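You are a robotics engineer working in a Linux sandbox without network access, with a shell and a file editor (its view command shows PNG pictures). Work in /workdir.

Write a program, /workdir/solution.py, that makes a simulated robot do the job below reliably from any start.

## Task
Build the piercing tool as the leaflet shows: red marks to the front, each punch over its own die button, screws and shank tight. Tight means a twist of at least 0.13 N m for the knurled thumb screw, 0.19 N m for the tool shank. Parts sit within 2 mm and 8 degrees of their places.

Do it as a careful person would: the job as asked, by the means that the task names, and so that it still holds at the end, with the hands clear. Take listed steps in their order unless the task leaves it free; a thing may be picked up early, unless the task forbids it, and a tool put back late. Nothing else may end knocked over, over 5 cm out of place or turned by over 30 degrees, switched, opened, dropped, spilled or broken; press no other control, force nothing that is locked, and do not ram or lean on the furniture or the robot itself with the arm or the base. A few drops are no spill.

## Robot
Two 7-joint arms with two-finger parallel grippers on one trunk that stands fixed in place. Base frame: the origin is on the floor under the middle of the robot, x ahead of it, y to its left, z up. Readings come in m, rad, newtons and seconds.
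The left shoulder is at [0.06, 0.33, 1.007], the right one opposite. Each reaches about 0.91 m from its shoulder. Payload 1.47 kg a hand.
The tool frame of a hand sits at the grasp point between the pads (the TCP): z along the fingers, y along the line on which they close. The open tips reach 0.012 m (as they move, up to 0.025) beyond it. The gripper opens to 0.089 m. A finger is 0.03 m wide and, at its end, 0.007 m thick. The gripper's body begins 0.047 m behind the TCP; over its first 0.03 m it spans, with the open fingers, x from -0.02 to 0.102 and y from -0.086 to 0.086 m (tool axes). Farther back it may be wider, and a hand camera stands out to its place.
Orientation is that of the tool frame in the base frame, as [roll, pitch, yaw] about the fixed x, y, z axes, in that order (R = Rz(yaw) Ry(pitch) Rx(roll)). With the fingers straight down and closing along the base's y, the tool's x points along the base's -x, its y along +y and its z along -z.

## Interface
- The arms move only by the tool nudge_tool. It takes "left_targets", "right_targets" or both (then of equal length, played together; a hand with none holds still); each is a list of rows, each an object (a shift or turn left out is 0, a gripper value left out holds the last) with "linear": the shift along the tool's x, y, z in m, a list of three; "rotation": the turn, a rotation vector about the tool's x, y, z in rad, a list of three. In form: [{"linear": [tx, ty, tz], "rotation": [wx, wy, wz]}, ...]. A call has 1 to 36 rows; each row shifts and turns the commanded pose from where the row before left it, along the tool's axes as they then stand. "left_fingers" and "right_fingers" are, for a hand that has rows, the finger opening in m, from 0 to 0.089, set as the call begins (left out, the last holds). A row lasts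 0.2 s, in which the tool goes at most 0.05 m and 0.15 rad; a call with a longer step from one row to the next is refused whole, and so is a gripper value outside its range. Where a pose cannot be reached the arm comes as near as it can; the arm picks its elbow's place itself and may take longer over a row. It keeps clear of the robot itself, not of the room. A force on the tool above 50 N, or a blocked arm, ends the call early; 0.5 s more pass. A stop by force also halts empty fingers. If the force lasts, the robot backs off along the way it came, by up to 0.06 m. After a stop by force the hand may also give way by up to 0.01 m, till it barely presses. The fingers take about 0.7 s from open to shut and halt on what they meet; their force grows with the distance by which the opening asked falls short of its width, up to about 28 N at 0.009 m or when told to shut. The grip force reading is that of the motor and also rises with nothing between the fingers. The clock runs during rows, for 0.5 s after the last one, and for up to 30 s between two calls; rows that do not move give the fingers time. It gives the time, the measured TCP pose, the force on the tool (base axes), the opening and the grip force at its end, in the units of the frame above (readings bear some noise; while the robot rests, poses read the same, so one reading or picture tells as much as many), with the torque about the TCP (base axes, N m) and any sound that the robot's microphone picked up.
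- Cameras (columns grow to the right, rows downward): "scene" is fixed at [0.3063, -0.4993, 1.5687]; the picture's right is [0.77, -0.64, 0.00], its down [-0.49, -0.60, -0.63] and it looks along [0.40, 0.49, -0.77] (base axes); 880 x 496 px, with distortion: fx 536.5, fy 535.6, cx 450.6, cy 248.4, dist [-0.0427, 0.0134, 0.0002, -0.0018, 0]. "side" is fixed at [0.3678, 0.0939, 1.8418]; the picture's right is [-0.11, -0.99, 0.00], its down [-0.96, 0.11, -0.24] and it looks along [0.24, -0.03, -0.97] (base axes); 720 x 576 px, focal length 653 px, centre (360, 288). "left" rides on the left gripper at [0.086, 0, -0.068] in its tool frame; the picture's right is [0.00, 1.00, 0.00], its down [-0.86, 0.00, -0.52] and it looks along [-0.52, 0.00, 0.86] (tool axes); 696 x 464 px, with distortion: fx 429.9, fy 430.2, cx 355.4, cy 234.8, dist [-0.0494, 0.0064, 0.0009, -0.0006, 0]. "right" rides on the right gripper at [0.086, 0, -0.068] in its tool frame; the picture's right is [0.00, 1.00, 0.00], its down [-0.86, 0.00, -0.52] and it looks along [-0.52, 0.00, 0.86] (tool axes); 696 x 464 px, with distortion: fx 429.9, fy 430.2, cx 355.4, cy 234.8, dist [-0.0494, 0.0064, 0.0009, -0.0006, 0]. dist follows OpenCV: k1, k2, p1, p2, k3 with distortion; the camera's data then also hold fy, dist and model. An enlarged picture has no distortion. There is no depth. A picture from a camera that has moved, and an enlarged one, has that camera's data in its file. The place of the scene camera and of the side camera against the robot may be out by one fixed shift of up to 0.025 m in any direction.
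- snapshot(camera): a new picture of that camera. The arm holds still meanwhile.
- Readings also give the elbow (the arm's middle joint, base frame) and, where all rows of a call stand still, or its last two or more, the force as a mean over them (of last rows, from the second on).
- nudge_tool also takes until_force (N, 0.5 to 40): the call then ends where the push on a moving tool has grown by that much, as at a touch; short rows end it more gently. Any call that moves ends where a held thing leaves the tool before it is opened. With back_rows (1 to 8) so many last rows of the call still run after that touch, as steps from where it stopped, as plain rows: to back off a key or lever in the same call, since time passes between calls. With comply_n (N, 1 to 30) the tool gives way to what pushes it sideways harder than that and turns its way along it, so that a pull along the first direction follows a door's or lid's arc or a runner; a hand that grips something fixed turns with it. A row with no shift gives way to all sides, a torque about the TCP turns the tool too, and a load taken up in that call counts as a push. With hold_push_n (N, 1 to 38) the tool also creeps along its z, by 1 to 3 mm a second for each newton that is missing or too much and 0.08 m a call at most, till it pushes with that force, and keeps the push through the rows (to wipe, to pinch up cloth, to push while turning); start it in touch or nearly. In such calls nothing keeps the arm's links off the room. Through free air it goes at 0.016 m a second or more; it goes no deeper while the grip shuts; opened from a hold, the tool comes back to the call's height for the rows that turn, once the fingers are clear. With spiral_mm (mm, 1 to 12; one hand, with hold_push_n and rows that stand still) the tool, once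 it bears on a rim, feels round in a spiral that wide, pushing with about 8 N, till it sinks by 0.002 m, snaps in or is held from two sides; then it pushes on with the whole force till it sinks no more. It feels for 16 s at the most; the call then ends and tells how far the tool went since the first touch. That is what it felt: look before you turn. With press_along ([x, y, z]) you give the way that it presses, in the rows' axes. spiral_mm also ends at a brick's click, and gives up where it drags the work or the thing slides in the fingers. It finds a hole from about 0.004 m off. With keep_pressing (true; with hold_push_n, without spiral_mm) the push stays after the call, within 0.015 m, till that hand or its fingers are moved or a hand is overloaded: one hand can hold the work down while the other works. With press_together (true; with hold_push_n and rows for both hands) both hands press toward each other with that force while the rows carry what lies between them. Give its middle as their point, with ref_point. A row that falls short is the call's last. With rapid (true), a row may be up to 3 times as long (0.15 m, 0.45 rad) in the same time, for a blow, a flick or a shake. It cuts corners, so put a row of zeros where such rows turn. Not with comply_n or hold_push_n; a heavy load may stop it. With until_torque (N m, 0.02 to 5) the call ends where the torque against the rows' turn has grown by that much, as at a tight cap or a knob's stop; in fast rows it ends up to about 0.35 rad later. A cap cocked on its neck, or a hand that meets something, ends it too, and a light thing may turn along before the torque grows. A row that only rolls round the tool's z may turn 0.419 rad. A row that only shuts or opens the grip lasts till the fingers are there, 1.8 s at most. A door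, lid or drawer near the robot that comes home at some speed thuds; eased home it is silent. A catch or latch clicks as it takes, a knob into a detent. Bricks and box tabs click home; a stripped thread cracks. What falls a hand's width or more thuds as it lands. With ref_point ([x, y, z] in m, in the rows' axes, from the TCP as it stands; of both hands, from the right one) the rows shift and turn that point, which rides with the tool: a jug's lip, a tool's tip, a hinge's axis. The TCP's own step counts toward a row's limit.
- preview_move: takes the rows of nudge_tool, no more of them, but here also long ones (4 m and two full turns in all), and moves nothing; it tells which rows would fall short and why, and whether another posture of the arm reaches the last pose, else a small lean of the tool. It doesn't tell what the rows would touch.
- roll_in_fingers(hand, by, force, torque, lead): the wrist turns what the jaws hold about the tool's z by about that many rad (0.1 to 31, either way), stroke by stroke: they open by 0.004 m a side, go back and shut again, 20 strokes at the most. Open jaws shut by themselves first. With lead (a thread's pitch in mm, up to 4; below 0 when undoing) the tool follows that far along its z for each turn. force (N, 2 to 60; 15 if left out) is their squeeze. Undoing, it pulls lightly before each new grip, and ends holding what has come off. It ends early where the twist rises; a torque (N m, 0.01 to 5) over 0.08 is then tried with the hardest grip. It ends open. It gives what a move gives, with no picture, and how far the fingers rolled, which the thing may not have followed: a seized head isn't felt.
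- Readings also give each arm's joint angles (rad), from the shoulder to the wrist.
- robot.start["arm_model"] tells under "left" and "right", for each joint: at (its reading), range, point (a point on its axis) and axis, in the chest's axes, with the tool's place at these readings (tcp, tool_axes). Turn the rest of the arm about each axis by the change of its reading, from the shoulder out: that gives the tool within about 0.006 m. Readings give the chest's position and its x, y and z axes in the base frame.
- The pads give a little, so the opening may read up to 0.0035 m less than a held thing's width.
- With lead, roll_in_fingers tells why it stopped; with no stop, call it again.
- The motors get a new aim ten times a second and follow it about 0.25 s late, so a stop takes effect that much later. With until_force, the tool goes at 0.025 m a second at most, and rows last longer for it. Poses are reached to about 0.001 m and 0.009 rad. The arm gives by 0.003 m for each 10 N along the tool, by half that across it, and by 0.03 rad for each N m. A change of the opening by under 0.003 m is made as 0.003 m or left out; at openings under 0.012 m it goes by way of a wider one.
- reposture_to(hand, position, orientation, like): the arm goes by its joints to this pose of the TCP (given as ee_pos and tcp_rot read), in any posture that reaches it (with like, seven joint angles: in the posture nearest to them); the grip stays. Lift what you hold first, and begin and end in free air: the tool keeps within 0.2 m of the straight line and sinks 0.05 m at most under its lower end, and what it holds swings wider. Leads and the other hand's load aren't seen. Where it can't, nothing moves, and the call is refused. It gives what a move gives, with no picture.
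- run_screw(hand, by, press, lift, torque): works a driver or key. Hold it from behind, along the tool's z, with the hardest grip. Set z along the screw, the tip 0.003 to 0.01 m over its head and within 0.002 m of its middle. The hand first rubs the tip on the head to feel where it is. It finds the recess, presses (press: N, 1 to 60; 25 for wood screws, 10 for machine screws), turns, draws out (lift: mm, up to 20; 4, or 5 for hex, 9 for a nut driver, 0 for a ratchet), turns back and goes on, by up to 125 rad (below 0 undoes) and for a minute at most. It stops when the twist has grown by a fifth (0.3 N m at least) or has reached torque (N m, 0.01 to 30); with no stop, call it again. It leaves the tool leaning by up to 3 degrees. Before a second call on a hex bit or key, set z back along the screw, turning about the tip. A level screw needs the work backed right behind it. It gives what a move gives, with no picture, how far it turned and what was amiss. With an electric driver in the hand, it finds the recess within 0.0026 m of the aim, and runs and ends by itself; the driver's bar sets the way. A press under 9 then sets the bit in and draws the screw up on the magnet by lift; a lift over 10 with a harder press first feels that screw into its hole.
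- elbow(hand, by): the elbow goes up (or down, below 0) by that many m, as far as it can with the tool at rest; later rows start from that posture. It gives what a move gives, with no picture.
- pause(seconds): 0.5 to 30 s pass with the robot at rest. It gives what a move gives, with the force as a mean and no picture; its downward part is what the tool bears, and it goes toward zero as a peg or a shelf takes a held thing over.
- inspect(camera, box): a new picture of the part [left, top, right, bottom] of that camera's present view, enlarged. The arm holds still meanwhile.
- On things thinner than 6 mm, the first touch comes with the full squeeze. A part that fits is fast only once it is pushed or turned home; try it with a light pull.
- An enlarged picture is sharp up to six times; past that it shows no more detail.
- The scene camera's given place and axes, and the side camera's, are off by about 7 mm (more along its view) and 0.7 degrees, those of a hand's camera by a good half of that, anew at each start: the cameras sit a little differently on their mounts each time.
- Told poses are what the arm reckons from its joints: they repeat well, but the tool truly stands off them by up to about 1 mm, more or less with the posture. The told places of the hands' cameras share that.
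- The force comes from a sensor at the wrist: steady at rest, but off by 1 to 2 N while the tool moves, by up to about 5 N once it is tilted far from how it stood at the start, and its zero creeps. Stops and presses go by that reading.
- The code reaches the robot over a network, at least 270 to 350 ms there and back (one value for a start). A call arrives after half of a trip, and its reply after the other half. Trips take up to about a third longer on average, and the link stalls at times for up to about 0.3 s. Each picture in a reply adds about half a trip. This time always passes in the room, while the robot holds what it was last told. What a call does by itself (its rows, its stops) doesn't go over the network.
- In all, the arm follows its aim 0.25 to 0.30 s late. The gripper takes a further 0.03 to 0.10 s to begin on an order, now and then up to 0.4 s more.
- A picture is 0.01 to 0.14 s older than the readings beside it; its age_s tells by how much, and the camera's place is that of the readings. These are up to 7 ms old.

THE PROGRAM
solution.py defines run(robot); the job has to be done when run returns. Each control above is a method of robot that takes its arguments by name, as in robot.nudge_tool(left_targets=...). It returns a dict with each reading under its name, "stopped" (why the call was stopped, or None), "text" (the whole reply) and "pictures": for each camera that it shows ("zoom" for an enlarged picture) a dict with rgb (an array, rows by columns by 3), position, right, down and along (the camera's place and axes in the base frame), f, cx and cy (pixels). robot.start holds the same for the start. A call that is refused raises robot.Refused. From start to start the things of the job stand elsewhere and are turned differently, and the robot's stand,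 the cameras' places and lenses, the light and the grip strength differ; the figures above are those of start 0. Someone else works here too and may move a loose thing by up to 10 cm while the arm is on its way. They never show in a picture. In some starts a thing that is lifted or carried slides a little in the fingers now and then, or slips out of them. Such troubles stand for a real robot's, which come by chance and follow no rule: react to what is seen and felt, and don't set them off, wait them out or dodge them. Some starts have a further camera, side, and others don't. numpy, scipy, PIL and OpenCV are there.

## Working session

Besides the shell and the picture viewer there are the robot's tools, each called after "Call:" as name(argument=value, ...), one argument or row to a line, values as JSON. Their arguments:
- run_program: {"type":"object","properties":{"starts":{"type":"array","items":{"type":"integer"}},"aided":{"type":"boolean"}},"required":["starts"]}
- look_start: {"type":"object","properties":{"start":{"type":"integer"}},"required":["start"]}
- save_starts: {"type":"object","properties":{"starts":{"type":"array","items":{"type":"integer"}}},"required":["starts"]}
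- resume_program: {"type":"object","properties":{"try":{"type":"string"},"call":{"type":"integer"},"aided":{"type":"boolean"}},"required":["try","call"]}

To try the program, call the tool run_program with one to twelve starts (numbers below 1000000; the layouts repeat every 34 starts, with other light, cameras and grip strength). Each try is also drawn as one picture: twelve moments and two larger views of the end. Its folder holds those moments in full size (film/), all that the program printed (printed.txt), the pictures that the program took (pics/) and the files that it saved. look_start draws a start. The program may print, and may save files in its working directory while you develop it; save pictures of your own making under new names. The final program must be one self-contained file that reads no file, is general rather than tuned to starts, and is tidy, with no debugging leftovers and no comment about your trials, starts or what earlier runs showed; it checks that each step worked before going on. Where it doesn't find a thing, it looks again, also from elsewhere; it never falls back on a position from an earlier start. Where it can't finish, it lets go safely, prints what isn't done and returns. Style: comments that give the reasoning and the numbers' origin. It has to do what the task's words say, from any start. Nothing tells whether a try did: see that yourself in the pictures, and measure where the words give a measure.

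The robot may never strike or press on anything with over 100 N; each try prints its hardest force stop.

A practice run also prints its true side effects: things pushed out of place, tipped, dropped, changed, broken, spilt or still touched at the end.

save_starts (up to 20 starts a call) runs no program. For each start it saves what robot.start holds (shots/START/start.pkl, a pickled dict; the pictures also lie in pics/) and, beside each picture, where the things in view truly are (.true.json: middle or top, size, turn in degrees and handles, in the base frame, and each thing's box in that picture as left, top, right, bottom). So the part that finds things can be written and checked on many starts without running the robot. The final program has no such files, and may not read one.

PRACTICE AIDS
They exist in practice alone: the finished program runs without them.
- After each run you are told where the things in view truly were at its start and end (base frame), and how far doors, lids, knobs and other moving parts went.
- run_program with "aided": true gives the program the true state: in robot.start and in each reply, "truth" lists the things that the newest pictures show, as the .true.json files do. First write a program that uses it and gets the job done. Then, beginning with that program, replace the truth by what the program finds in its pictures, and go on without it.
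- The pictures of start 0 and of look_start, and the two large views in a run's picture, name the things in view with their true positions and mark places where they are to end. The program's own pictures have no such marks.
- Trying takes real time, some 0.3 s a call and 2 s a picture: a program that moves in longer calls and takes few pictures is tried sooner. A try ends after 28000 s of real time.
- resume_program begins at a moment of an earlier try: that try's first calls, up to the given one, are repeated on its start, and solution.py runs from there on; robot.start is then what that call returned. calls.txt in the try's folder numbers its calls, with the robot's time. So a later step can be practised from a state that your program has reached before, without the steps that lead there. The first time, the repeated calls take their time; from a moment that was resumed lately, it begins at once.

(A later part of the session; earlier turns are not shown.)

```bash
cd /workdir; cat src/a_geometry.py src/b_parts.py
```

```text
from collections import namedtuple
from contextlib import suppress
from copy import copy
from itertools import compress, product

import cv2
import numpy as np
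from scipy import fft, ndimage
from scipy.optimize import least_squares
from scipy.spatial.transform import Rotation

MM = 0.001
DEG = np.pi / 180
EX, EY, EZ = np.eye(3)


class Trouble(Exception):
    """A step did not work out as planned."""


# ---------------------------------------------------------------- geometry
# A pose is a 4 x 4 matrix; stacks of poses have leading axes.

def turn(vector):
    return Rotation.from_rotvec(vector).as_matrix()


def turn_vector(matrix):
    return Rotation.from_matrix(matrix).as_rotvec()


def pose(place=(0, 0, 0), axes=np.eye(3)):
    place, axes = np.asarray(place, float), np.asarray(axes, float)
    result = np.zeros(np.broadcast_shapes(place.shape[:-1], axes.shape[:-2]) + (4, 4))
    result[..., :3, :3], result[..., :3, 3], result[..., 3, 3] = axes, place, 1
    return result


def at_mm(x=0, y=0, z=0, yaw=0):
    return pose(np.array([x, y, z]) * MM, turn(EZ * yaw))


def inverse(frame):
    axes = np.swapaxes(frame[..., :3, :3], -1, -2)
    return pose(-(axes @ frame[..., :3, 3:])[..., 0], axes)


def carry(frame, points):
    """Points given in a frame, in the coordinates that the frame is given in."""
    return np.asarray(points) @ frame[:3, :3].T + frame[:3, 3]


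def shifted(frame, shift):
    result = frame.copy()
    result[..., :3, 3] += shift
    return result


def turned_about(frame, point, vector):
    axes = turn(vector)
    return pose(point - axes @ point, axes) @ frame


def unit(vectors):
    return vectors / (np.linalg.norm(vectors, axis=-1, keepdims=True) + 1e-12)


def wrap(angle, period=2 * np.pi):
    return (angle + period / 2) % period - period / 2


def yaw_of(frame):
    return np.arctan2(frame[..., 1, 0], frame[..., 0, 0])


def tilt_of(frame):
    return np.arccos(np.clip(frame[..., 2, 2], -1, 1))


def on_floor(frame, height):
    """The level pose under a frame, at that height."""
    return pose([*frame[:2, 3], height], turn(yaw_of(frame) * EZ))


def changed(frame, change):
    """A pose shifted along and turned about its own axes by six numbers."""
    return frame @ pose(change[:3], turn(change[3:]))


def difference(one, other):
    """The six numbers that change one pose into the other."""
    step = inverse(one) @ other
    return np.r_[step[:3, 3], turn_vector(step[:3, :3])]


def spread_in(frame, doubt):
    """Doubts along and about the axes that a frame is given in, as a covariance in its own."""
    back = inverse(frame)
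    axes = back[:3, :3]
    adjoint = np.block([[axes, np.cross(back[:3, 3], axes.T).T], [np.zeros((3, 3)), axes]])
    return adjoint @ np.diag(np.square(doubt)) @ adjoint.T


def spread_about(frame, point, doubt):
    """The same for doubts about a point of the frame's own."""
    return spread_in(shifted(frame, -carry(frame, point)), doubt)


def apart(one, other):
    """Distance and angle between two poses."""
    return np.linalg.norm(difference(one, other).reshape(2, 3), axis=1)


def leaning(azimuth, lean):
    """Tool axes with the fingers down, leaning toward azimuth, the camera on that side."""
    azimuth, lean = np.broadcast_arrays(azimuth, lean)
    out = np.stack([np.cos(azimuth), np.sin(azimuth), 0 * azimuth], -1)
    cos, sin = np.cos(lean)[..., None], np.sin(lean)[..., None]
    x, z = cos * out + sin * EZ, sin * out - cos * EZ
    return np.stack([x, np.cross(z, x), z], -1)


class Solid:
    """A box, or a cylinder about its z, for clearances and lines of sight."""

    def __init__(self, frame, half, round_=False):
        self.frame, self.half, self.round = frame, np.asarray(half, float), round_

    def moved(self, frame):
        return Solid(frame @ self.frame, self.half, self.round)

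    def distance(self, points):
        local = np.abs((points - self.frame[:3, 3]) @ self.frame[:3, :3])
        if self.round:
            local = np.stack([np.hypot(local[..., 0], local[..., 1]), local[..., 2]], -1)
        over = local - (self.half[1:] if self.round else self.half)
        return np.linalg.norm(np.maximum(over, 0), axis=-1) + np.minimum(over.max(-1), 0)

    def cut(self, starts, rays, grow=0.0):
        """At what share of their length rays enter and leave the solid, grown by that much."""
        start = (starts - self.frame[:3, 3]) @ self.frame[:3, :3]
        ray = rays @ self.frame[:3, :3] + 1e-9
        half = self.half + grow
        one, other = (-half - start) / ray, (half - start) / ray
        enter, leave = np.minimum(one, other).max(-1), np.maximum(one, other).min(-1)
        if self.round:
            start, ray = start[..., :2], ray[..., :2]
            square = (ray ** 2).sum(-1)
            middle = -(ray * start).sum(-1) / square
            spread = middle ** 2 - ((start ** 2).sum(-1) - half[0] ** 2) / square
            spread = np.where(spread > 0, np.sqrt(np.abs(spread)), -np.inf)
            enter, leave = np.maximum(enter, middle - spread), np.minimum(leave, middle + spread)
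        return enter, leave

    def hides(self, eye, points, grow):
        enter, leave = self.cut(eye, points - eye, grow)
        return np.maximum(enter, 0) < np.minimum(leave, 1)

    def surface(self, spacing):
        """Points all over the solid's surface."""
        least = 3 if self.round else 2
        lines = [np.linspace(-h, h, max(least, int(np.ceil(2 * h / spacing)) + 1)) for h in self.half]
        grid = np.stack(np.meshgrid(*lines, indexing='ij'), -1).reshape(-1, 3)
        grid = grid[(np.abs(grid) > self.half - 1e-9).any(1)]
        if self.round:
            flat = grid[:, :2]
            flat *= (np.abs(flat).max(1) / (np.linalg.norm(flat, axis=1) + 1e-12))[:, None]
        return carry(self.frame, grid)


def box(x, y, z):
    """A box between pairs of limits in mm."""
    limits = np.array([x, y, z], float) * MM
    return Solid(pose(limits.mean(1)), np.abs(limits[:, 1] - limits[:, 0]) / 2)


def post(diameter, z, x=0, y=0):
    """An upright cylinder; measures in mm."""
    half = np.array([diameter, diameter, z[1] - z[0]]) * MM / 2
    return Solid(at_mm(x, y, (z[0] + z[1]) / 2), half, True)


class Relief:
    """The height of all that stands on the table, on a grid of 1 mm.

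    What lies above the relief can be reached, and left again, straight from above.
    """
    CORNER, SIZE = np.array([0.25, -0.75]), np.array([900, 1500])

    def __init__(self, solids, floor):
        heights = np.full(self.SIZE, floor, np.float32)
        for solid in solids:
            middle = solid.frame[:2, 3] - self.CORNER
            extent = np.abs(solid.frame[:2, :3]) @ solid.half
            low, high = np.clip(np.array([middle - extent, middle + extent]) / MM + [[0], [2]],
                                0, self.SIZE).astype(int)
            cells = np.moveaxis(np.mgrid[low[0]:high[0], low[1]:high[1]], 0, -1)
            enter, leave = solid.cut(np.insert(cells * MM + self.CORNER, 2, 0, -1), EZ)
            patch = heights[low[0]:high[0], low[1]:high[1]]
            np.maximum(patch, np.where(enter < leave, leave, floor), out=patch)
        self.widened = {0: heights}

    def ground(self, x, y):
        """The height at these places of what is broad enough to bear a small part."""
        broad = cv2.morphologyEx(self.widened[0], cv2.MORPH_OPEN, np.ones((21, 21)))
        cells = [((value - start) / MM).astype(np.float32) for value, start in zip((x, y), self.CORNER)]
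        return cv2.remap(broad, cells[1], cells[0], cv2.INTER_NEAREST, borderMode=cv2.BORDER_REPLICATE)

    def rise(self, frames, points, clearance):
        """How far each frame must rise for its points to clear all within so many mm sideways."""
        if clearance not in self.widened:
            # A square and a diamond together widen by a regular octagon.
            square = round(0.41 * clearance)
            heights = cv2.dilate(self.widened[0], np.ones((2 * square + 1,) * 2))
            self.widened[clearance] = cv2.dilate(
                heights, cv2.getStructuringElement(cv2.MORPH_CROSS, (3, 3)), iterations=clearance - square)
        grid = (shifted(frames, -np.r_[self.CORNER, 0]).reshape(-1, 4, 4)[:, :3] / MM).astype(np.float32)
        points = np.insert(points, 3, 1, 1).T.astype(np.float32)
        result = np.zeros(len(grid))
        for first in range(0, len(grid), 100):
            x, y, z = np.swapaxes(grid[first:first + 100] @ points, 0, 1)
            under = cv2.remap(self.widened[clearance], y, x, cv2.INTER_NEAREST, borderMode=cv2.BORDER_REPLICATE)
            result[first:first + 100] = (under - z * MM).max(1)
        return result.reshape(frames.shape[:-2])


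# ---------------------------------------------------------------- the parts
# Measures are in mm, taken from enlarged pictures of the parts. In the frame of
# a part x runs to the right and y to the rear as the leaflet shows it; the
# origin is the middle of its underside (of the top face for the base and the tray).

def circle(diameter, x=0, y=0):
    angles = np.linspace(0, 2 * np.pi, 48, endpoint=False)
    return np.stack([np.cos(angles), np.sin(angles)], 1) * diameter / 2 + [x, y]


def chamfered(length, width, chamfer, x=0):
    a, b, c = length / 2, width / 2, chamfer
    half = np.array([[a, c - b], [a, b - c], [a - c, b], [c - a, b]])
    return np.vstack([half, -half]) + [x, 0]


def flatted(diameter, flat, x=0):
    """A circle with a flat at its front, as the die buttons and their seats have."""
    points = circle(diameter, x)
    points[:, 1] = np.maximum(points[:, 1], -flat)
    return points


def profile(kind, play, x=0):
    """The cutting profile of a punch, widened all round by play."""
    corners, radius = {'round': ([[0, 0]], 5), 'oblong': ([[0, 3], [0, -3]], 3),
                       'square': ([[4, 4], [-4, 4], [-4, -4], [4, -4]], 0.5),
                       'triangular': ([[0, 4.3], [-4.2, -3.2], [4.2, -3.2]], 0.8)}[kind]
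    points = (np.array(corners)[:, None] + circle(2 * (radius + play))).reshape(-1, 2)
    return cv2.convexHull(points.astype(np.float32))[:, 0] + np.array([x, 0.0])


def straight_sides(outline):
    """The ends of an outline's straight sides."""
    sides = np.stack([outline, np.roll(outline, 1, 0)], 1)
    return list(sides[np.linalg.norm(sides[:, 0] - sides[:, 1], axis=1) > 4])


RED, WARM, GREY, BLUE, BLACK = range(5)


class Shape:
    """What a thing looks like and the room that it takes.

    loops: (outline, height) of level edges, the top one first. walls: (outline, low, high)
    of upright walls, which show their two sides and the near half of their lower edge.
    mark: the middle of the red mark. hue: the colour of its top, and of its walls.
    lines: the ends of short, straight edges on the top, which tell how it is turned.
    """

    def __init__(self, solids, loops, walls=(), mark=None, hue=GREY, lines=()):
        self.solids, self.walls, self.hue = solids, walls, hue
        self.lines = [np.insert(ends, 2, loops[0][1], 1) * MM for ends in lines]
        self.mark = None if mark is None else (mark + np.outer([-3, 0, 3], EX)) * MM
        points, tangents, index = [], [], []
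        for number, (corners, z) in enumerate(list(loops) + [wall[:2] for wall in walls]):
            closed = np.vstack([corners, corners[:1]])
            run = np.r_[0, np.cumsum(np.linalg.norm(np.diff(closed, axis=0), axis=1))]
            # Long outlines are sampled more thinly, so that the holes keep their say.
            count = int(np.clip(run[-1] / 1.5, 24, 130))
            where = (np.arange(count) + 0.5) * run[-1] / count
            on = [np.stack([np.interp(where + ahead, run, closed[:, 0]),
                            np.interp(where + ahead, run, closed[:, 1]), 0 * where + z], 1)
                  for ahead in (0, -0.3, 0.3)]
            points.append(on[0] * MM)
            tangents.append(unit(on[2] - on[1]))
            index.append(np.full(count, number))
        self.points, self.tangents, self.loop = map(np.concatenate, (points, tangents, index))
        self.under = self.loop >= len(loops)
        self.hull = np.vstack([solid.surface(np.inf) for solid in solids])
        self.skin = np.vstack([solid.surface(8 * MM) for solid in solids])
        self.middle = (self.hull.min(0) + self.hull.max(0)) / 2
        # Points that show its colour: a small part may be seen from any side.
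        rim = self.loop == 0
        self.face = (0.3 * self.middle + 0.7 * self.skin if walls else
                     self.points[rim] + 3 * MM * np.cross(EZ, self.tangents[rim]))

    def edges(self, eye):
        """Points, directions and loop numbers of the edges that are turned to the eye."""
        facing = (np.cross(self.tangents, EZ) * (eye - self.points)).sum(1) > 0
        keep = ~self.under | facing | (eye[2] < self.points[:, 2])
        points, tangents, loops = [self.points[keep]], [self.tangents[keep]], [self.loop[keep]]
        for number, (corners, low, high) in enumerate(self.walls):
            sight = (corners - eye[:2] / MM) @ [1, 1j]
            angles = np.angle(sight / sight.mean())
            if np.ptp(angles) < 2:
                heights = np.arange(low + 0.7, high, 1.4)
                for corner in corners[[angles.argmin(), angles.argmax()]]:
                    points.append((np.r_[corner, 0] + heights[:, None] * EZ) * MM)
                    tangents.append(np.tile(EZ, (len(heights), 1)))
                    loops.append(np.full(len(heights), -1 - number))
        return np.vstack(points), np.vstack(tangents), np.concatenate(loops)


STATIONS = {'round': -43, 'square': -20, 'oblong': 20, 'triangular': 43}
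DOWEL_HOLES = [(-31, -19), (49, 19)]
SCREW_HOLES = [(-31, 19), (31, -19)]
PILLARS = [-78, 78]
PILLAR_HEIGHT = 100
BASE_HEIGHT = 22
TRAY_HEIGHT = 24


def plate(length, width, height, chamfer, holes, marked=True, solids=(), loops=(), hue=GREY):
    faces = [(outline, height) for outline in [chamfered(length, width, chamfer)] + holes]
    body = box((-length / 2, length / 2), (-width / 2, width / 2), (0, height))
    return Shape([body, *solids], faces + list(loops),
                 mark=(-47, 2.5 - width / 2, height) if marked else None, hue=hue)


def fixing_holes(dowel=8.7, screw=7):
    return [circle(dowel, *at) for at in DOWEL_HOLES] + [circle(screw, *at) for at in SCREW_HOLES]


def stand(length, width, rail_x, rail_length):
    """A board with two rails, on which plates wait."""
    rails = [box((x - 4, x + 4), (-rail_length / 2, rail_length / 2), (6, 18)) for x in (-rail_x, rail_x)]
    return Shape([box((-length / 2, length / 2), (-width / 2, width / 2), (0, 6))] + rails,
                 [(chamfered(length, width, 4), 6)]
                 + [(chamfered(8, rail_length, 0.1, x), 18) for x in (-rail_x, rail_x)], hue=WARM)


BASE = Shape(
    [box((-100, 100), (-50, 50), (-BASE_HEIGHT, 0)), box((-122, 122), (-12, 12), (-BASE_HEIGHT, -6))]
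    + [post(14, (0, PILLAR_HEIGHT), x) for x in PILLARS],
    [(outline, 0) for outline in [chamfered(200, 100, 8)] + fixing_holes(8.2, 6.7)]
    + [(circle(10.2, x), PILLAR_HEIGHT) for x in PILLARS], mark=(-47, -47.5, 0))
PACKING = plate(116, 56, 6, 2, fixing_holes(8.8, 7.1) + [circle(13.5, x) for x in STATIONS.values()])
DIE = plate(116, 56, 13, 2, fixing_holes() + [flatted(18.7, 7.3, x) for x in STATIONS.values()])
STRIPPER = plate(116, 56, 12, 2, fixing_holes() + [profile(k, 0.75, x) for k, x in STATIONS.items()],
                 hue=WARM)
HOLDER = plate(190, 46, 12, 6,
               [circle(14.5, x) for x in PILLARS] + [profile(k, 0.3, x) for k, x in STATIONS.items()],
               solids=[post(10, (12, 34))], loops=[(circle(9), 34)])
BACKING = plate(190, 36, 8, 6, [circle(15.3, x) for x in PILLARS] + [circle(11.4)], marked=False)
RACK = stand(116, 336, 39, 326)
STAND = stand(120, 60, 41, 46)

DOWEL = Shape([post(8, (2, 45)), post(6, (0, 47))], [(circle(6), 47), (circle(8), 45), (circle(6), 0)],
              [(circle(8), 2, 45)])
SCREW = Shape([post(19.3, (36, 52)), post(6, (0, 36))], [(circle(19.3), 52)],
              [(circle(19.3), 36, 52), (circle(6), 1.5, 36)], hue=BLACK)
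SPRING = Shape([post(25.6, (0, 56))], [(circle(25.6), 53.5), (circle(16), 53.5)], [(circle(25.6), 2.5, 53.5)],
               hue=WARM)
# Its lower end is knurled and has the threaded hole.
SHANK = Shape([post(25, (0, 38.5)), post(21, (38.5, 42))], [(circle(21), 42), (circle(10), 0)],
              [(circle(25), 0, 11), (circle(25), 11, 38.5)])
COLOURS = dict(zip(STATIONS, (GREY, WARM, BLUE, BLACK)))
# A button's lower end is stepped.
BUTTONS = {kind: Shape([post(17.4, (1.5, 13), y=0.3), post(14, (0, 13))],
                       [(flatted(17.8, 6.9), 13), (profile(kind, 0.5), 13),
                        (flatted(16.2, 6.1), 0), (profile(kind, 0.7), 0)], [(flatted(18, 7), 1.5, 13)],
                       hue=hue, lines=[[(-4.8, -6.3), (4.8, -6.3)]] + straight_sides(profile(kind, 0.6)))
           for kind, hue in COLOURS.items()}
PUNCHES = {kind: Shape([post(15.9, (44, 51.2)), post(6, (0, 44)), post(14.4, (51.2, 52))],
                       [(circle(14.4), 52), (circle(15.9), 51.2)],
                       [(circle(15.9), 44, 51.2), (profile(kind, 0), 1.5, 44)], hue=hue)
           for kind, hue in COLOURS.items()}

# Where the small parts wait on the tray; the long ones stand 18 mm deep in holes.
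COLUMNS = [-75, -25, 25, 75]
TRAY_PLACES = {
    **{f'{kind} die button': (x, -110, 0) for kind, x in zip(STATIONS, COLUMNS)},
    **{f'{kind} punch': (x, -50, -18) for kind, x in zip(STATIONS, COLUMNS)},
    'left dowel pin': (-75, 5, -18), 'right dowel pin': (-25, 5, -18),
    'left thumb screw': (25, 5, -18), 'right thumb screw': (75, 5, -18),
    'left die spring': (-75, 65, 0), 'right die spring': (-17, 65, 0), 'tool shank': (40, 65, 0)}
TRAY = Shape([box((-100, 100), (-140, 140), (-TRAY_HEIGHT, 0))], [(chamfered(200, 280, 4), 0)])
# The leaflet is known by its foot; it leans back by 29 degrees.
LEAFLET = Shape([box((-225, 225), (-3, 100), (0, 310)).moved(pose(axes=turn(-29 * DEG * EX)))],
                [(np.array([[-213, 0], [213, 0]]), 0)])
LEAFLET.face = np.linspace([-0.213, 0.008, 0], [0.213, 0.008, 0], 40)


# ---------------------------------------------------------------- the hand
OPEN = 0.089


def tip_reach(gap):
    """How far the fingertips are beyond the TCP: they swing on links of 55 mm."""
    return (np.sqrt(55 ** 2 - (gap / MM / 2 - 9) ** 2) - 30) * MM


def finger_solids(gap):
    """The fingers and their links in the tool's frame, as the other hand's camera shows them."""
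    inner, tip = gap / MM / 2, tip_reach(gap) / MM
    elbow = 59 + 0.38 * (gap / MM - 18) - inner
    pieces = [(15.2, (-0.2, 3), (-42, 0.3)), (16.3, (2, 7), (-42, -1)), (10, (7, 14), (-42, -4)),
              (9, (14, 20), (-45, -22)), (15, (2, 18), (-65, -37)), (8, (14, 32), (-68, -45)),
              (8, (30, elbow), (-90, -55))]
    return [box((-x, x), side * np.add(y, inner), np.add(z, tip)) for x, y, z in pieces for side in (-1, 1)]


# The two edges of each open pad that the hand camera sees against the room, in a
# frame between the pads with y toward the tips.
PADS = Shape([box((-15, 15), (-19, 19), (z, 1.06 * z)) for z in (-44.45, 44.45)],
             [(np.array(edge), z) for z in (-44.45, 44.45) for edge in ([[-15, 2], [-15, 16]], [[-12, 19], [12, 19]])])
PADS_ON_TOOL = pose(EZ * (tip_reach(OPEN) - 19 * MM), turn(EX * np.pi / 2))
# The gripper's body, its plug, the camera and the wrist, whose knuckle may stand to any side.
HAND_BODY = [box((-23, 31), (-53, 53), (-75, -44)), box((-38, 38), (-53, 53), (-150, -75)),
             box((-59, -30), (-19, 19), (-118, -76)), box((68, 106), (-15, 15), (-110, -60)),
             post(100, (-200, -150)), post(240, (-295, -200))]
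BODY_POINTS = np.vstack([solid.surface(22 * MM if solid.round else 11 * MM) for solid in HAND_BODY])


def hand_points(*gaps):
    """Points all over the hand, closer together than the thinnest obstacle, with the fingers at each gap."""
    return np.vstack([BODY_POINTS] + [solid.surface(7 * MM) for gap in gaps for solid in finger_solids(gap)])
```

```bash
cd /workdir; cat src/c_vision.py
```

```text
# ---------------------------------------------------------------- vision
# How far a first guess may be off, along (m) and about (rad) the thing's own axes.
FREE = (0.03, 0.03, 0.03, 0.5, 0.5, 0.5)
LEVEL = (0.03, 0.03, 0.03, 1e-4, 1e-4, 0.5)
# Widths of the search for edges (mm), round by round, from a rough and from a good guess.
SEARCH = (3, 3, 2, 2, 1.4, 1, 0.7, 0.5, 0.35, 0.3, 0.3)
REFINE = (1, 0.7, 0.5, 0.35, 0.25, 0.2, 0.2)


class View:
    """One picture with the camera that took it."""

    def __init__(self, picture, tool, mount, gap):
        self.tool, self.mount, self.gap = tool, mount, gap
        self.fingers = [solid.moved(tool) for solid in finger_solids(gap)]
        self.focal = np.array([picture['f'], picture.get('fy', picture['f'])])
        self.centre = np.array([picture['cx'], picture['cy']]) - 0.5
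        self.lens = picture.get('dist', [0] * 5)
        self.rgb = picture['rgb'].astype(np.float32)
        # Edges are judged on a log scale, so that shade and exposure matter little;
        # the offset keeps the grain of dark areas down.
        self.tone = np.log(cv2.GaussianBlur(self.rgb, (0, 0), 0.8) + 25)

    @property
    def camera(self):
        return self.tool @ self.mount

    def project(self, points):
        local = carry(inverse(self.camera), points)
        x, y = np.moveaxis(local[..., :2] / np.maximum(local[..., 2:], 1e-3), -1, 0)
        k1, k2, p1, p2, k3 = self.lens
        r2 = np.minimum(x * x + y * y, 2)
        scale = 1 + r2 * (k1 + r2 * (k2 + r2 * k3))
        bent = np.stack([x * scale + 2 * p1 * x * y + p2 * (r2 + 2 * x * x),
                         y * scale + 2 * p2 * x * y + p1 * (r2 + 2 * y * y)], -1)
        return bent * self.focal + self.centre

    def sees(self, points, hidden_by=()):
        """Which points lie in the picture with nothing known in front of them."""
        pixels, eye = self.project(points), self.camera[:3, 3]
        seen = ((pixels > 3) & (pixels < np.array(self.rgb.shape[1::-1]) - 4)).all(-1)
        for solid in hidden_by:
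            seen &= ~solid.hides(eye, points, -0.2 * MM)
        return seen

    def colours(self, points):
        return sample(self.rgb, self.project(points)[None])[0]


def sample(image, pixels):
    pixels = pixels.astype(np.float32)
    return cv2.remap(image, pixels[..., 0], pixels[..., 1], cv2.INTER_LINEAR,
                     borderMode=cv2.BORDER_REPLICATE)


def measure_edges(view, shape, frame, blur, hidden_by=()):
    """Look to either side of each visible edge point for the picture's edge.

    Returns the points, the directions across the line of sight in which they were
    searched, the distances to the edges found (m), how plain these are (0 to 1) and
    the loops that the points belong to.
    """
    eye = view.camera[:3, 3]
    points, tangents, loops = shape.edges(carry(inverse(frame), eye))
    points, tangents = carry(frame, points), tangents @ frame[:3, :3].T
    seen = view.sees(points, [s.moved(frame) for s in shape.solids] + list(hidden_by))
    points, tangents = points[seen], tangents[seen]
    across = unit(np.cross(tangents, points - eye))
    if not len(points):
        return points, across, np.zeros(0), np.zeros(0), loops[seen]
    pixel = np.median(np.linalg.norm(points - eye, axis=1)) / view.focal[0]
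    blur = max(blur, pixel)
    step = max(0.7 * pixel, blur / 6)
    offsets = np.arange(-np.ceil(3 * blur / step), np.ceil(3 * blur / step) + 1) * step
    borders = np.r_[offsets - step / 2, offsets[-1] + step / 2]
    lines = points[:, None] + borders[:, None] * across[:, None]
    tones = sum(sample(view.tone, view.project(lines + along * tangents[:, None]))
                for along in np.array([-1, 0, 1]) * max(1.5 * pixel, 0.3 * MM)) / 3
    # Change of tone over about the width of a sharp edge.
    change = np.linalg.norm(np.diff(tones, axis=1), axis=2) * max(1, 2.5 * pixel / step)
    # Peaks count, and a faint edge nearly as much as a strong one beside it.
    crest = (change / (ndimage.maximum_filter1d(change, 5, axis=1) + 1e-9)) ** 4
    plain = crest * change ** 2 / (change ** 2 + 0.15 ** 2)
    votes = plain * np.exp(-0.5 * (offsets / blur) ** 2)
    found = (votes ** 2 @ offsets) / ((votes ** 2).sum(1) + 1e-12)
    return points, across, found, votes.max(1), loops[seen]


# support: the share of the edges that were found. spread: the covariance of the pose in its own axes.
Fit = namedtuple('Fit', 'frame support spread')


def fit(views, shape, frame, blurs, doubt=FREE, hidden_by=()):
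    """Move a shape till its edges lie on those of the pictures.

    blurs: the widths of the search (mm), round by round. doubt: how far off the first
    guess may be along and about its own axes, or the covariance of that.
    """
    spread = np.diag(np.square(doubt)) if np.ndim(doubt) == 1 else doubt
    result, prior, state = Fit(frame, 0.0, spread), np.linalg.inv(spread), np.zeros(6)
    for blur in np.asarray(blurs) * MM:
        measured = [measure_edges(view, shape, frame, blur, view.fingers + list(hidden_by)) for view in views]
        points, across, found, plain, _ = map(np.concatenate, zip(*measured))
        if len(found) < 12:
            break
        rows = np.hstack([across @ frame[:3, :3], np.cross(points - frame[:3, 3], across) @ frame[:3, :3]])
        change = np.zeros(6)
        for _ in range(4):
            # Neighbouring points share their errors, so each counts as if it were 2 blurs off.
            weight = plain / (1 + ((found - rows @ change) / (0.5 * blur)) ** 2) / (2 * blur) ** 2
            spread = np.linalg.inv((rows.T * weight) @ rows + prior)
            change = spread @ ((rows.T * weight) @ found - prior @ state)
        state += change
        frame = changed(frame, change)
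        result = Fit(frame, plain.mean(), spread)
    return result


def turned_to_lines(view, shape, frame):
    """A frame turned about its z till the shape's lines, each averaged along its length, look sharpest."""
    frames = [frame @ at_mm(yaw=yaw) for yaw in np.arange(-15, 15, 0.5) * DEG]
    total = 0
    for start, end in shape.lines:
        across = np.outer(np.arange(-0.6, 0.6, 0.07) * MM, unit(np.cross(EZ, end - start)))
        strip = np.linspace(start, end, 29)[2:-2, None] + across
        tones = np.array([sample(view.tone, view.project(carry(turned, strip))).mean(0) for turned in frames])
        sharpness = (np.diff(tones, axis=1) ** 2).sum((1, 2)) + 1e-9
        total += sharpness / sharpness.mean()
    return frames[np.argmax(total)] if shape.lines else frame


def fit_near(view, shape, frame):
    """The best fit from guesses all round a frame, as a camera may be 10 mm off its place; or None.

    A true fit finds 0.7 to 0.95 of the edges, one that has slipped along the long ones about half.
    """
    if shape is PADS:
        view = copy(view)
        view.fingers = []
    fits = []
    for shift in sorted(product(range(-12, 13, 6), repeat=3), key=np.linalg.norm):
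        fits.append(fit([view], shape, frame @ at_mm(*shift), SEARCH, (0.01,) * 3 + (0.02,) * 3))
        if fits[-1].support > 0.8:
            break
    return max((found for found in fits if found.support > 0.5), key=lambda found: found.support, default=None)


def shift_to_pads(view):
    """Shift a view's camera on its tool, in place, till it shows the open pads where they are."""
    pads = view.tool @ PADS_ON_TOOL
    found = fit_near(view, PADS, pads)
    if found:
        view.mount[:3, 3] += (pads - found.frame)[:3, 3] @ view.tool[:3, :3]


def calibrate(views, base):
    """Find where the camera of these views sits on its tool, in place, and return the base's pose.

    Each view shows the level base from another side, and the open pads at their known
    place. Told poses are off by up to 1 mm and bevels blur the base's size, hence its
    distance, so every sighting is allowed that much for itself.
    """
    mount, sightings = views[0].mount, []
    for view, shape in product(views, (BASE, PADS)):
        found = fit_near(view, shape, base if shape is BASE else view.tool @ PADS_ON_TOOL)
        if found:
            sight = np.r_[carry(inverse(found.frame), view.camera[:3, 3]), 0, 0, 0] * 0.008
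            slack = np.diag(np.square([0.5 * MM] * 3 + [DEG, DEG, 0.1 * DEG if shape is BASE else DEG]))
            weigh = np.linalg.cholesky(np.linalg.inv(found.spread + slack + np.outer(sight, sight))).T
            sightings.append((view.tool, inverse(view.camera) @ found.frame, shape is BASE, weigh))
    if sum(is_base for _, _, is_base, _ in sightings) < 2:
        raise Trouble('the base cannot be made out from close by')

    def poses(state):
        return changed(mount, state[:6]), changed(base, np.insert(state[6:], 3, [0, 0]))

    def misses(state):
        camera, place = poses(state)
        return np.concatenate([state[:6] / np.repeat([5 * MM, DEG], 3)] + [
            weigh @ difference(tool @ camera @ seen, place if is_base else tool @ PADS_ON_TOOL)
            for tool, seen, is_base, weigh in sightings])
    mount[:], base = poses(least_squares(misses, np.zeros(10), loss='soft_l1', x_scale=MM).x)
    return base


def likeness(views, shape, frame, hidden_by=(), least=0.3):
    """How well the pictures bear out a shape at a pose, from 0 to 1.

    Every loop counts alike, since the plates differ only in some of their holes. The
    face must have its colour, a marked plate must show red at its mark, and at least
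    that share of the edges must be in sight.
    """
    edges, tints = [], {shape.hue: [], RED: []}
    for view in views:
        screens = view.fingers + list(hidden_by)
        edges.append(measure_edges(view, shape, frame, 0.6 * MM, screens)[3:])
        for hue, points in ((shape.hue, shape.face), (RED, shape.mark)):
            if hue is not None and points is not None:
                points = carry(frame, points)
                tints[hue] += list(hues(view.colours(points))[view.sees(points, screens), hue])
    plain, loops = map(np.concatenate, zip(*edges))
    if len(plain) < max(least * (~shape.under).sum(), 12):
        return 0.0
    numbers, counts = np.unique(loops, return_counts=True)
    score = np.average([plain[loops == number].mean() for number in numbers], weights=np.minimum(counts, 16))
    return score * np.prod([min(1, 0.5 + np.mean(tint)) for tint in tints.values() if tint])


def hues(rgb):
    """How RED, WARM (brass, brown board), GREY, BLUE and BLACK colours are; the green table is none of these."""
    red, green, blue = np.moveaxis(np.log(rgb + 10), -1, 0)
    warm = np.clip((red - blue - 0.3) / 0.2, 0, 1)
    grey = np.clip((0.18 - green + (red + blue) / 2) / 0.1, 0, 1) * (1 - warm)
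    return np.clip(np.stack([(red - green - 1.2 * np.abs(green - blue) - 0.2) / 0.3, warm, grey,
                             (blue - red - 0.35) / 0.2, grey * np.clip((100 - rgb.max(-1)) / 30, 0, 1)], -1), 0, 1)


class Plan:
    """Pictures redrawn as one map of the table, each spot from its steepest view.

    The map is true for what lies at one height, or that far above a relief. around: a
    spot to draw a small, fine map of from one picture, in which slanted sight is allowed for.
    """

    def __init__(self, views, height, relief=None, hidden_by=(), around=None):
        if around is None:
            self.cell, self.sight = 2 * MM, 100 * EZ
            x, y = np.meshgrid(np.arange(420, 1080) * MM, np.arange(-540, 700) * MM)
        else:
            self.cell, self.sight = 0.8 * MM, views[0].camera[:3, 3] - np.r_[around, height]
            x, y = np.meshgrid(*np.add.outer(around, np.arange(-140, 140) * self.cell / 2))
        fine = np.stack([x, y, height + (relief.ground(x, y) if relief else 0 * x)], -1)
        self.points = (fine[::2, ::2] + fine[1::2, 1::2]) / 2
        layers, steepest = np.zeros(self.points.shape[:2] + (7,), np.float32), np.zeros(self.points.shape[:2])
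        for view in views:
            # Edges are taken at twice the map's grain, with their direction as a doubled angle.
            pixels = view.project(fine)
            tone = sample(view.tone, pixels)
            slope = cv2.Sobel(tone, -1, 1, 0) / 4 + 1j * cv2.Sobel(tone, -1, 0, 1) / 4
            edge = (slope ** 2).sum(2)
            edge = edge / (np.abs(edge) + 0.15 ** 2)
            drawn = cv2.resize(np.dstack([edge.real, edge.imag, sample(view.rgb, pixels)]).astype(np.float32),
                               None, fx=0.5, fy=0.5, interpolation=cv2.INTER_AREA)
            steep = unit(view.camera[:3, 3] - self.points)[..., 2]
            better = steep > steepest
            better[better] = view.sees(self.points[better])
            better[better] = view.sees(self.points[better], view.fingers + list(hidden_by))
            steepest[better], layers[better] = steep[better], np.hstack([drawn[better, :2], hues(drawn[better, 2:])])
        layers[..., 2 + RED] = cv2.dilate(layers[..., 2 + RED], np.ones((3, 3)))
        self.size = [2 * fft.next_fast_len(length // 2 + 25, True) for length in steepest.shape]
        self.spectra = fft.rfft2(np.moveaxis(cv2.GaussianBlur(layers, (0, 0), 0.7), 2, 0), self.size)

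    def scores(self, shape, frame):
        """How well a shape suits each cell of the map, at a pose that is given from that cell."""
        def on_map(vectors):
            return vectors[:, :2] - vectors[:, 2:] * self.sight[:2] / self.sight[2]

        def cells(points):
            return np.rint(self.size[::-1] / np.array(2) - on_map(carry(frame, points)) / self.cell).astype(np.int32)

        def dots(points, weights):
            pattern = np.zeros(self.size, np.float32)
            np.add.at(pattern, tuple((cells(points)[:, ::-1] % self.size).T), weights / len(points))
            return pattern
        eye = carry(inverse(frame), self.sight)
        points, tangents, _ = shape.edges(eye)
        seen = ~np.any([solid.hides(eye, points, -0.2 * MM) for solid in shape.solids], 0)
        edge = -np.exp(2j * np.angle(on_map(tangents[seen] @ frame[:3, :3].T) @ [1, 1j]))
        patterns = {0: dots(points[seen], edge.real), 1: dots(points[seen], edge.imag)}
        if shape.walls:
            # A small part has its colour all over, and what is round it has not.
            body = np.zeros(self.size, np.uint8)
            for corners, *heights in shape.walls:
                ends = np.vstack([np.insert(corners, 2, z, 1) for z in heights]) * MM
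                cv2.fillConvexPoly(body, cv2.convexHull(cells(ends)), 1)
            ring = cv2.dilate(body, np.ones((3, 3)), iterations=round(4 * MM / self.cell)) - body
            patterns[2 + shape.hue] = np.float32(0.4 * (body / body.sum() - ring / ring.sum()))
        else:
            patterns[2 + shape.hue] = dots(shape.face, 0.3)
        if shape.mark is not None:
            patterns[2 + RED] = dots(shape.mark, 0.15)
        scores = fft.irfft2(sum(self.spectra[layer] * fft.rfft2(patterns[layer]) for layer in patterns), self.size)
        return fft.ifftshift(scores)[:self.points.shape[0], :self.points.shape[1]]


def matches(plans, shape, yaws, count, posture=None):
    """The likeliest poses of a shape on maps of one area. posture: from the map, which else cuts its top."""
    posture = pose(-shape.points[0] * EZ) if posture is None else posture
    found, best = [], []
    for frame in pose(axes=turn(np.outer(yaws * DEG, EZ))) @ posture:
        scores = sum(plan.scores(shape, frame) for plan in plans)
        for _ in range(max(3, count // 3)):
            _, score, _, cell = cv2.minMaxLoc(scores)
            cv2.circle(scores, cell, 8, -9, -1)
            found.append((score, shifted(frame, plans[0].points[cell[1], cell[0]])))
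    for _, frame in sorted(found, key=lambda match: -match[0]):
        if len(best) < count and all(np.any(apart(frame, other) > (5 * plans[0].cell, 20 * DEG)) for other in best):
            best.append(frame)
    return best
```

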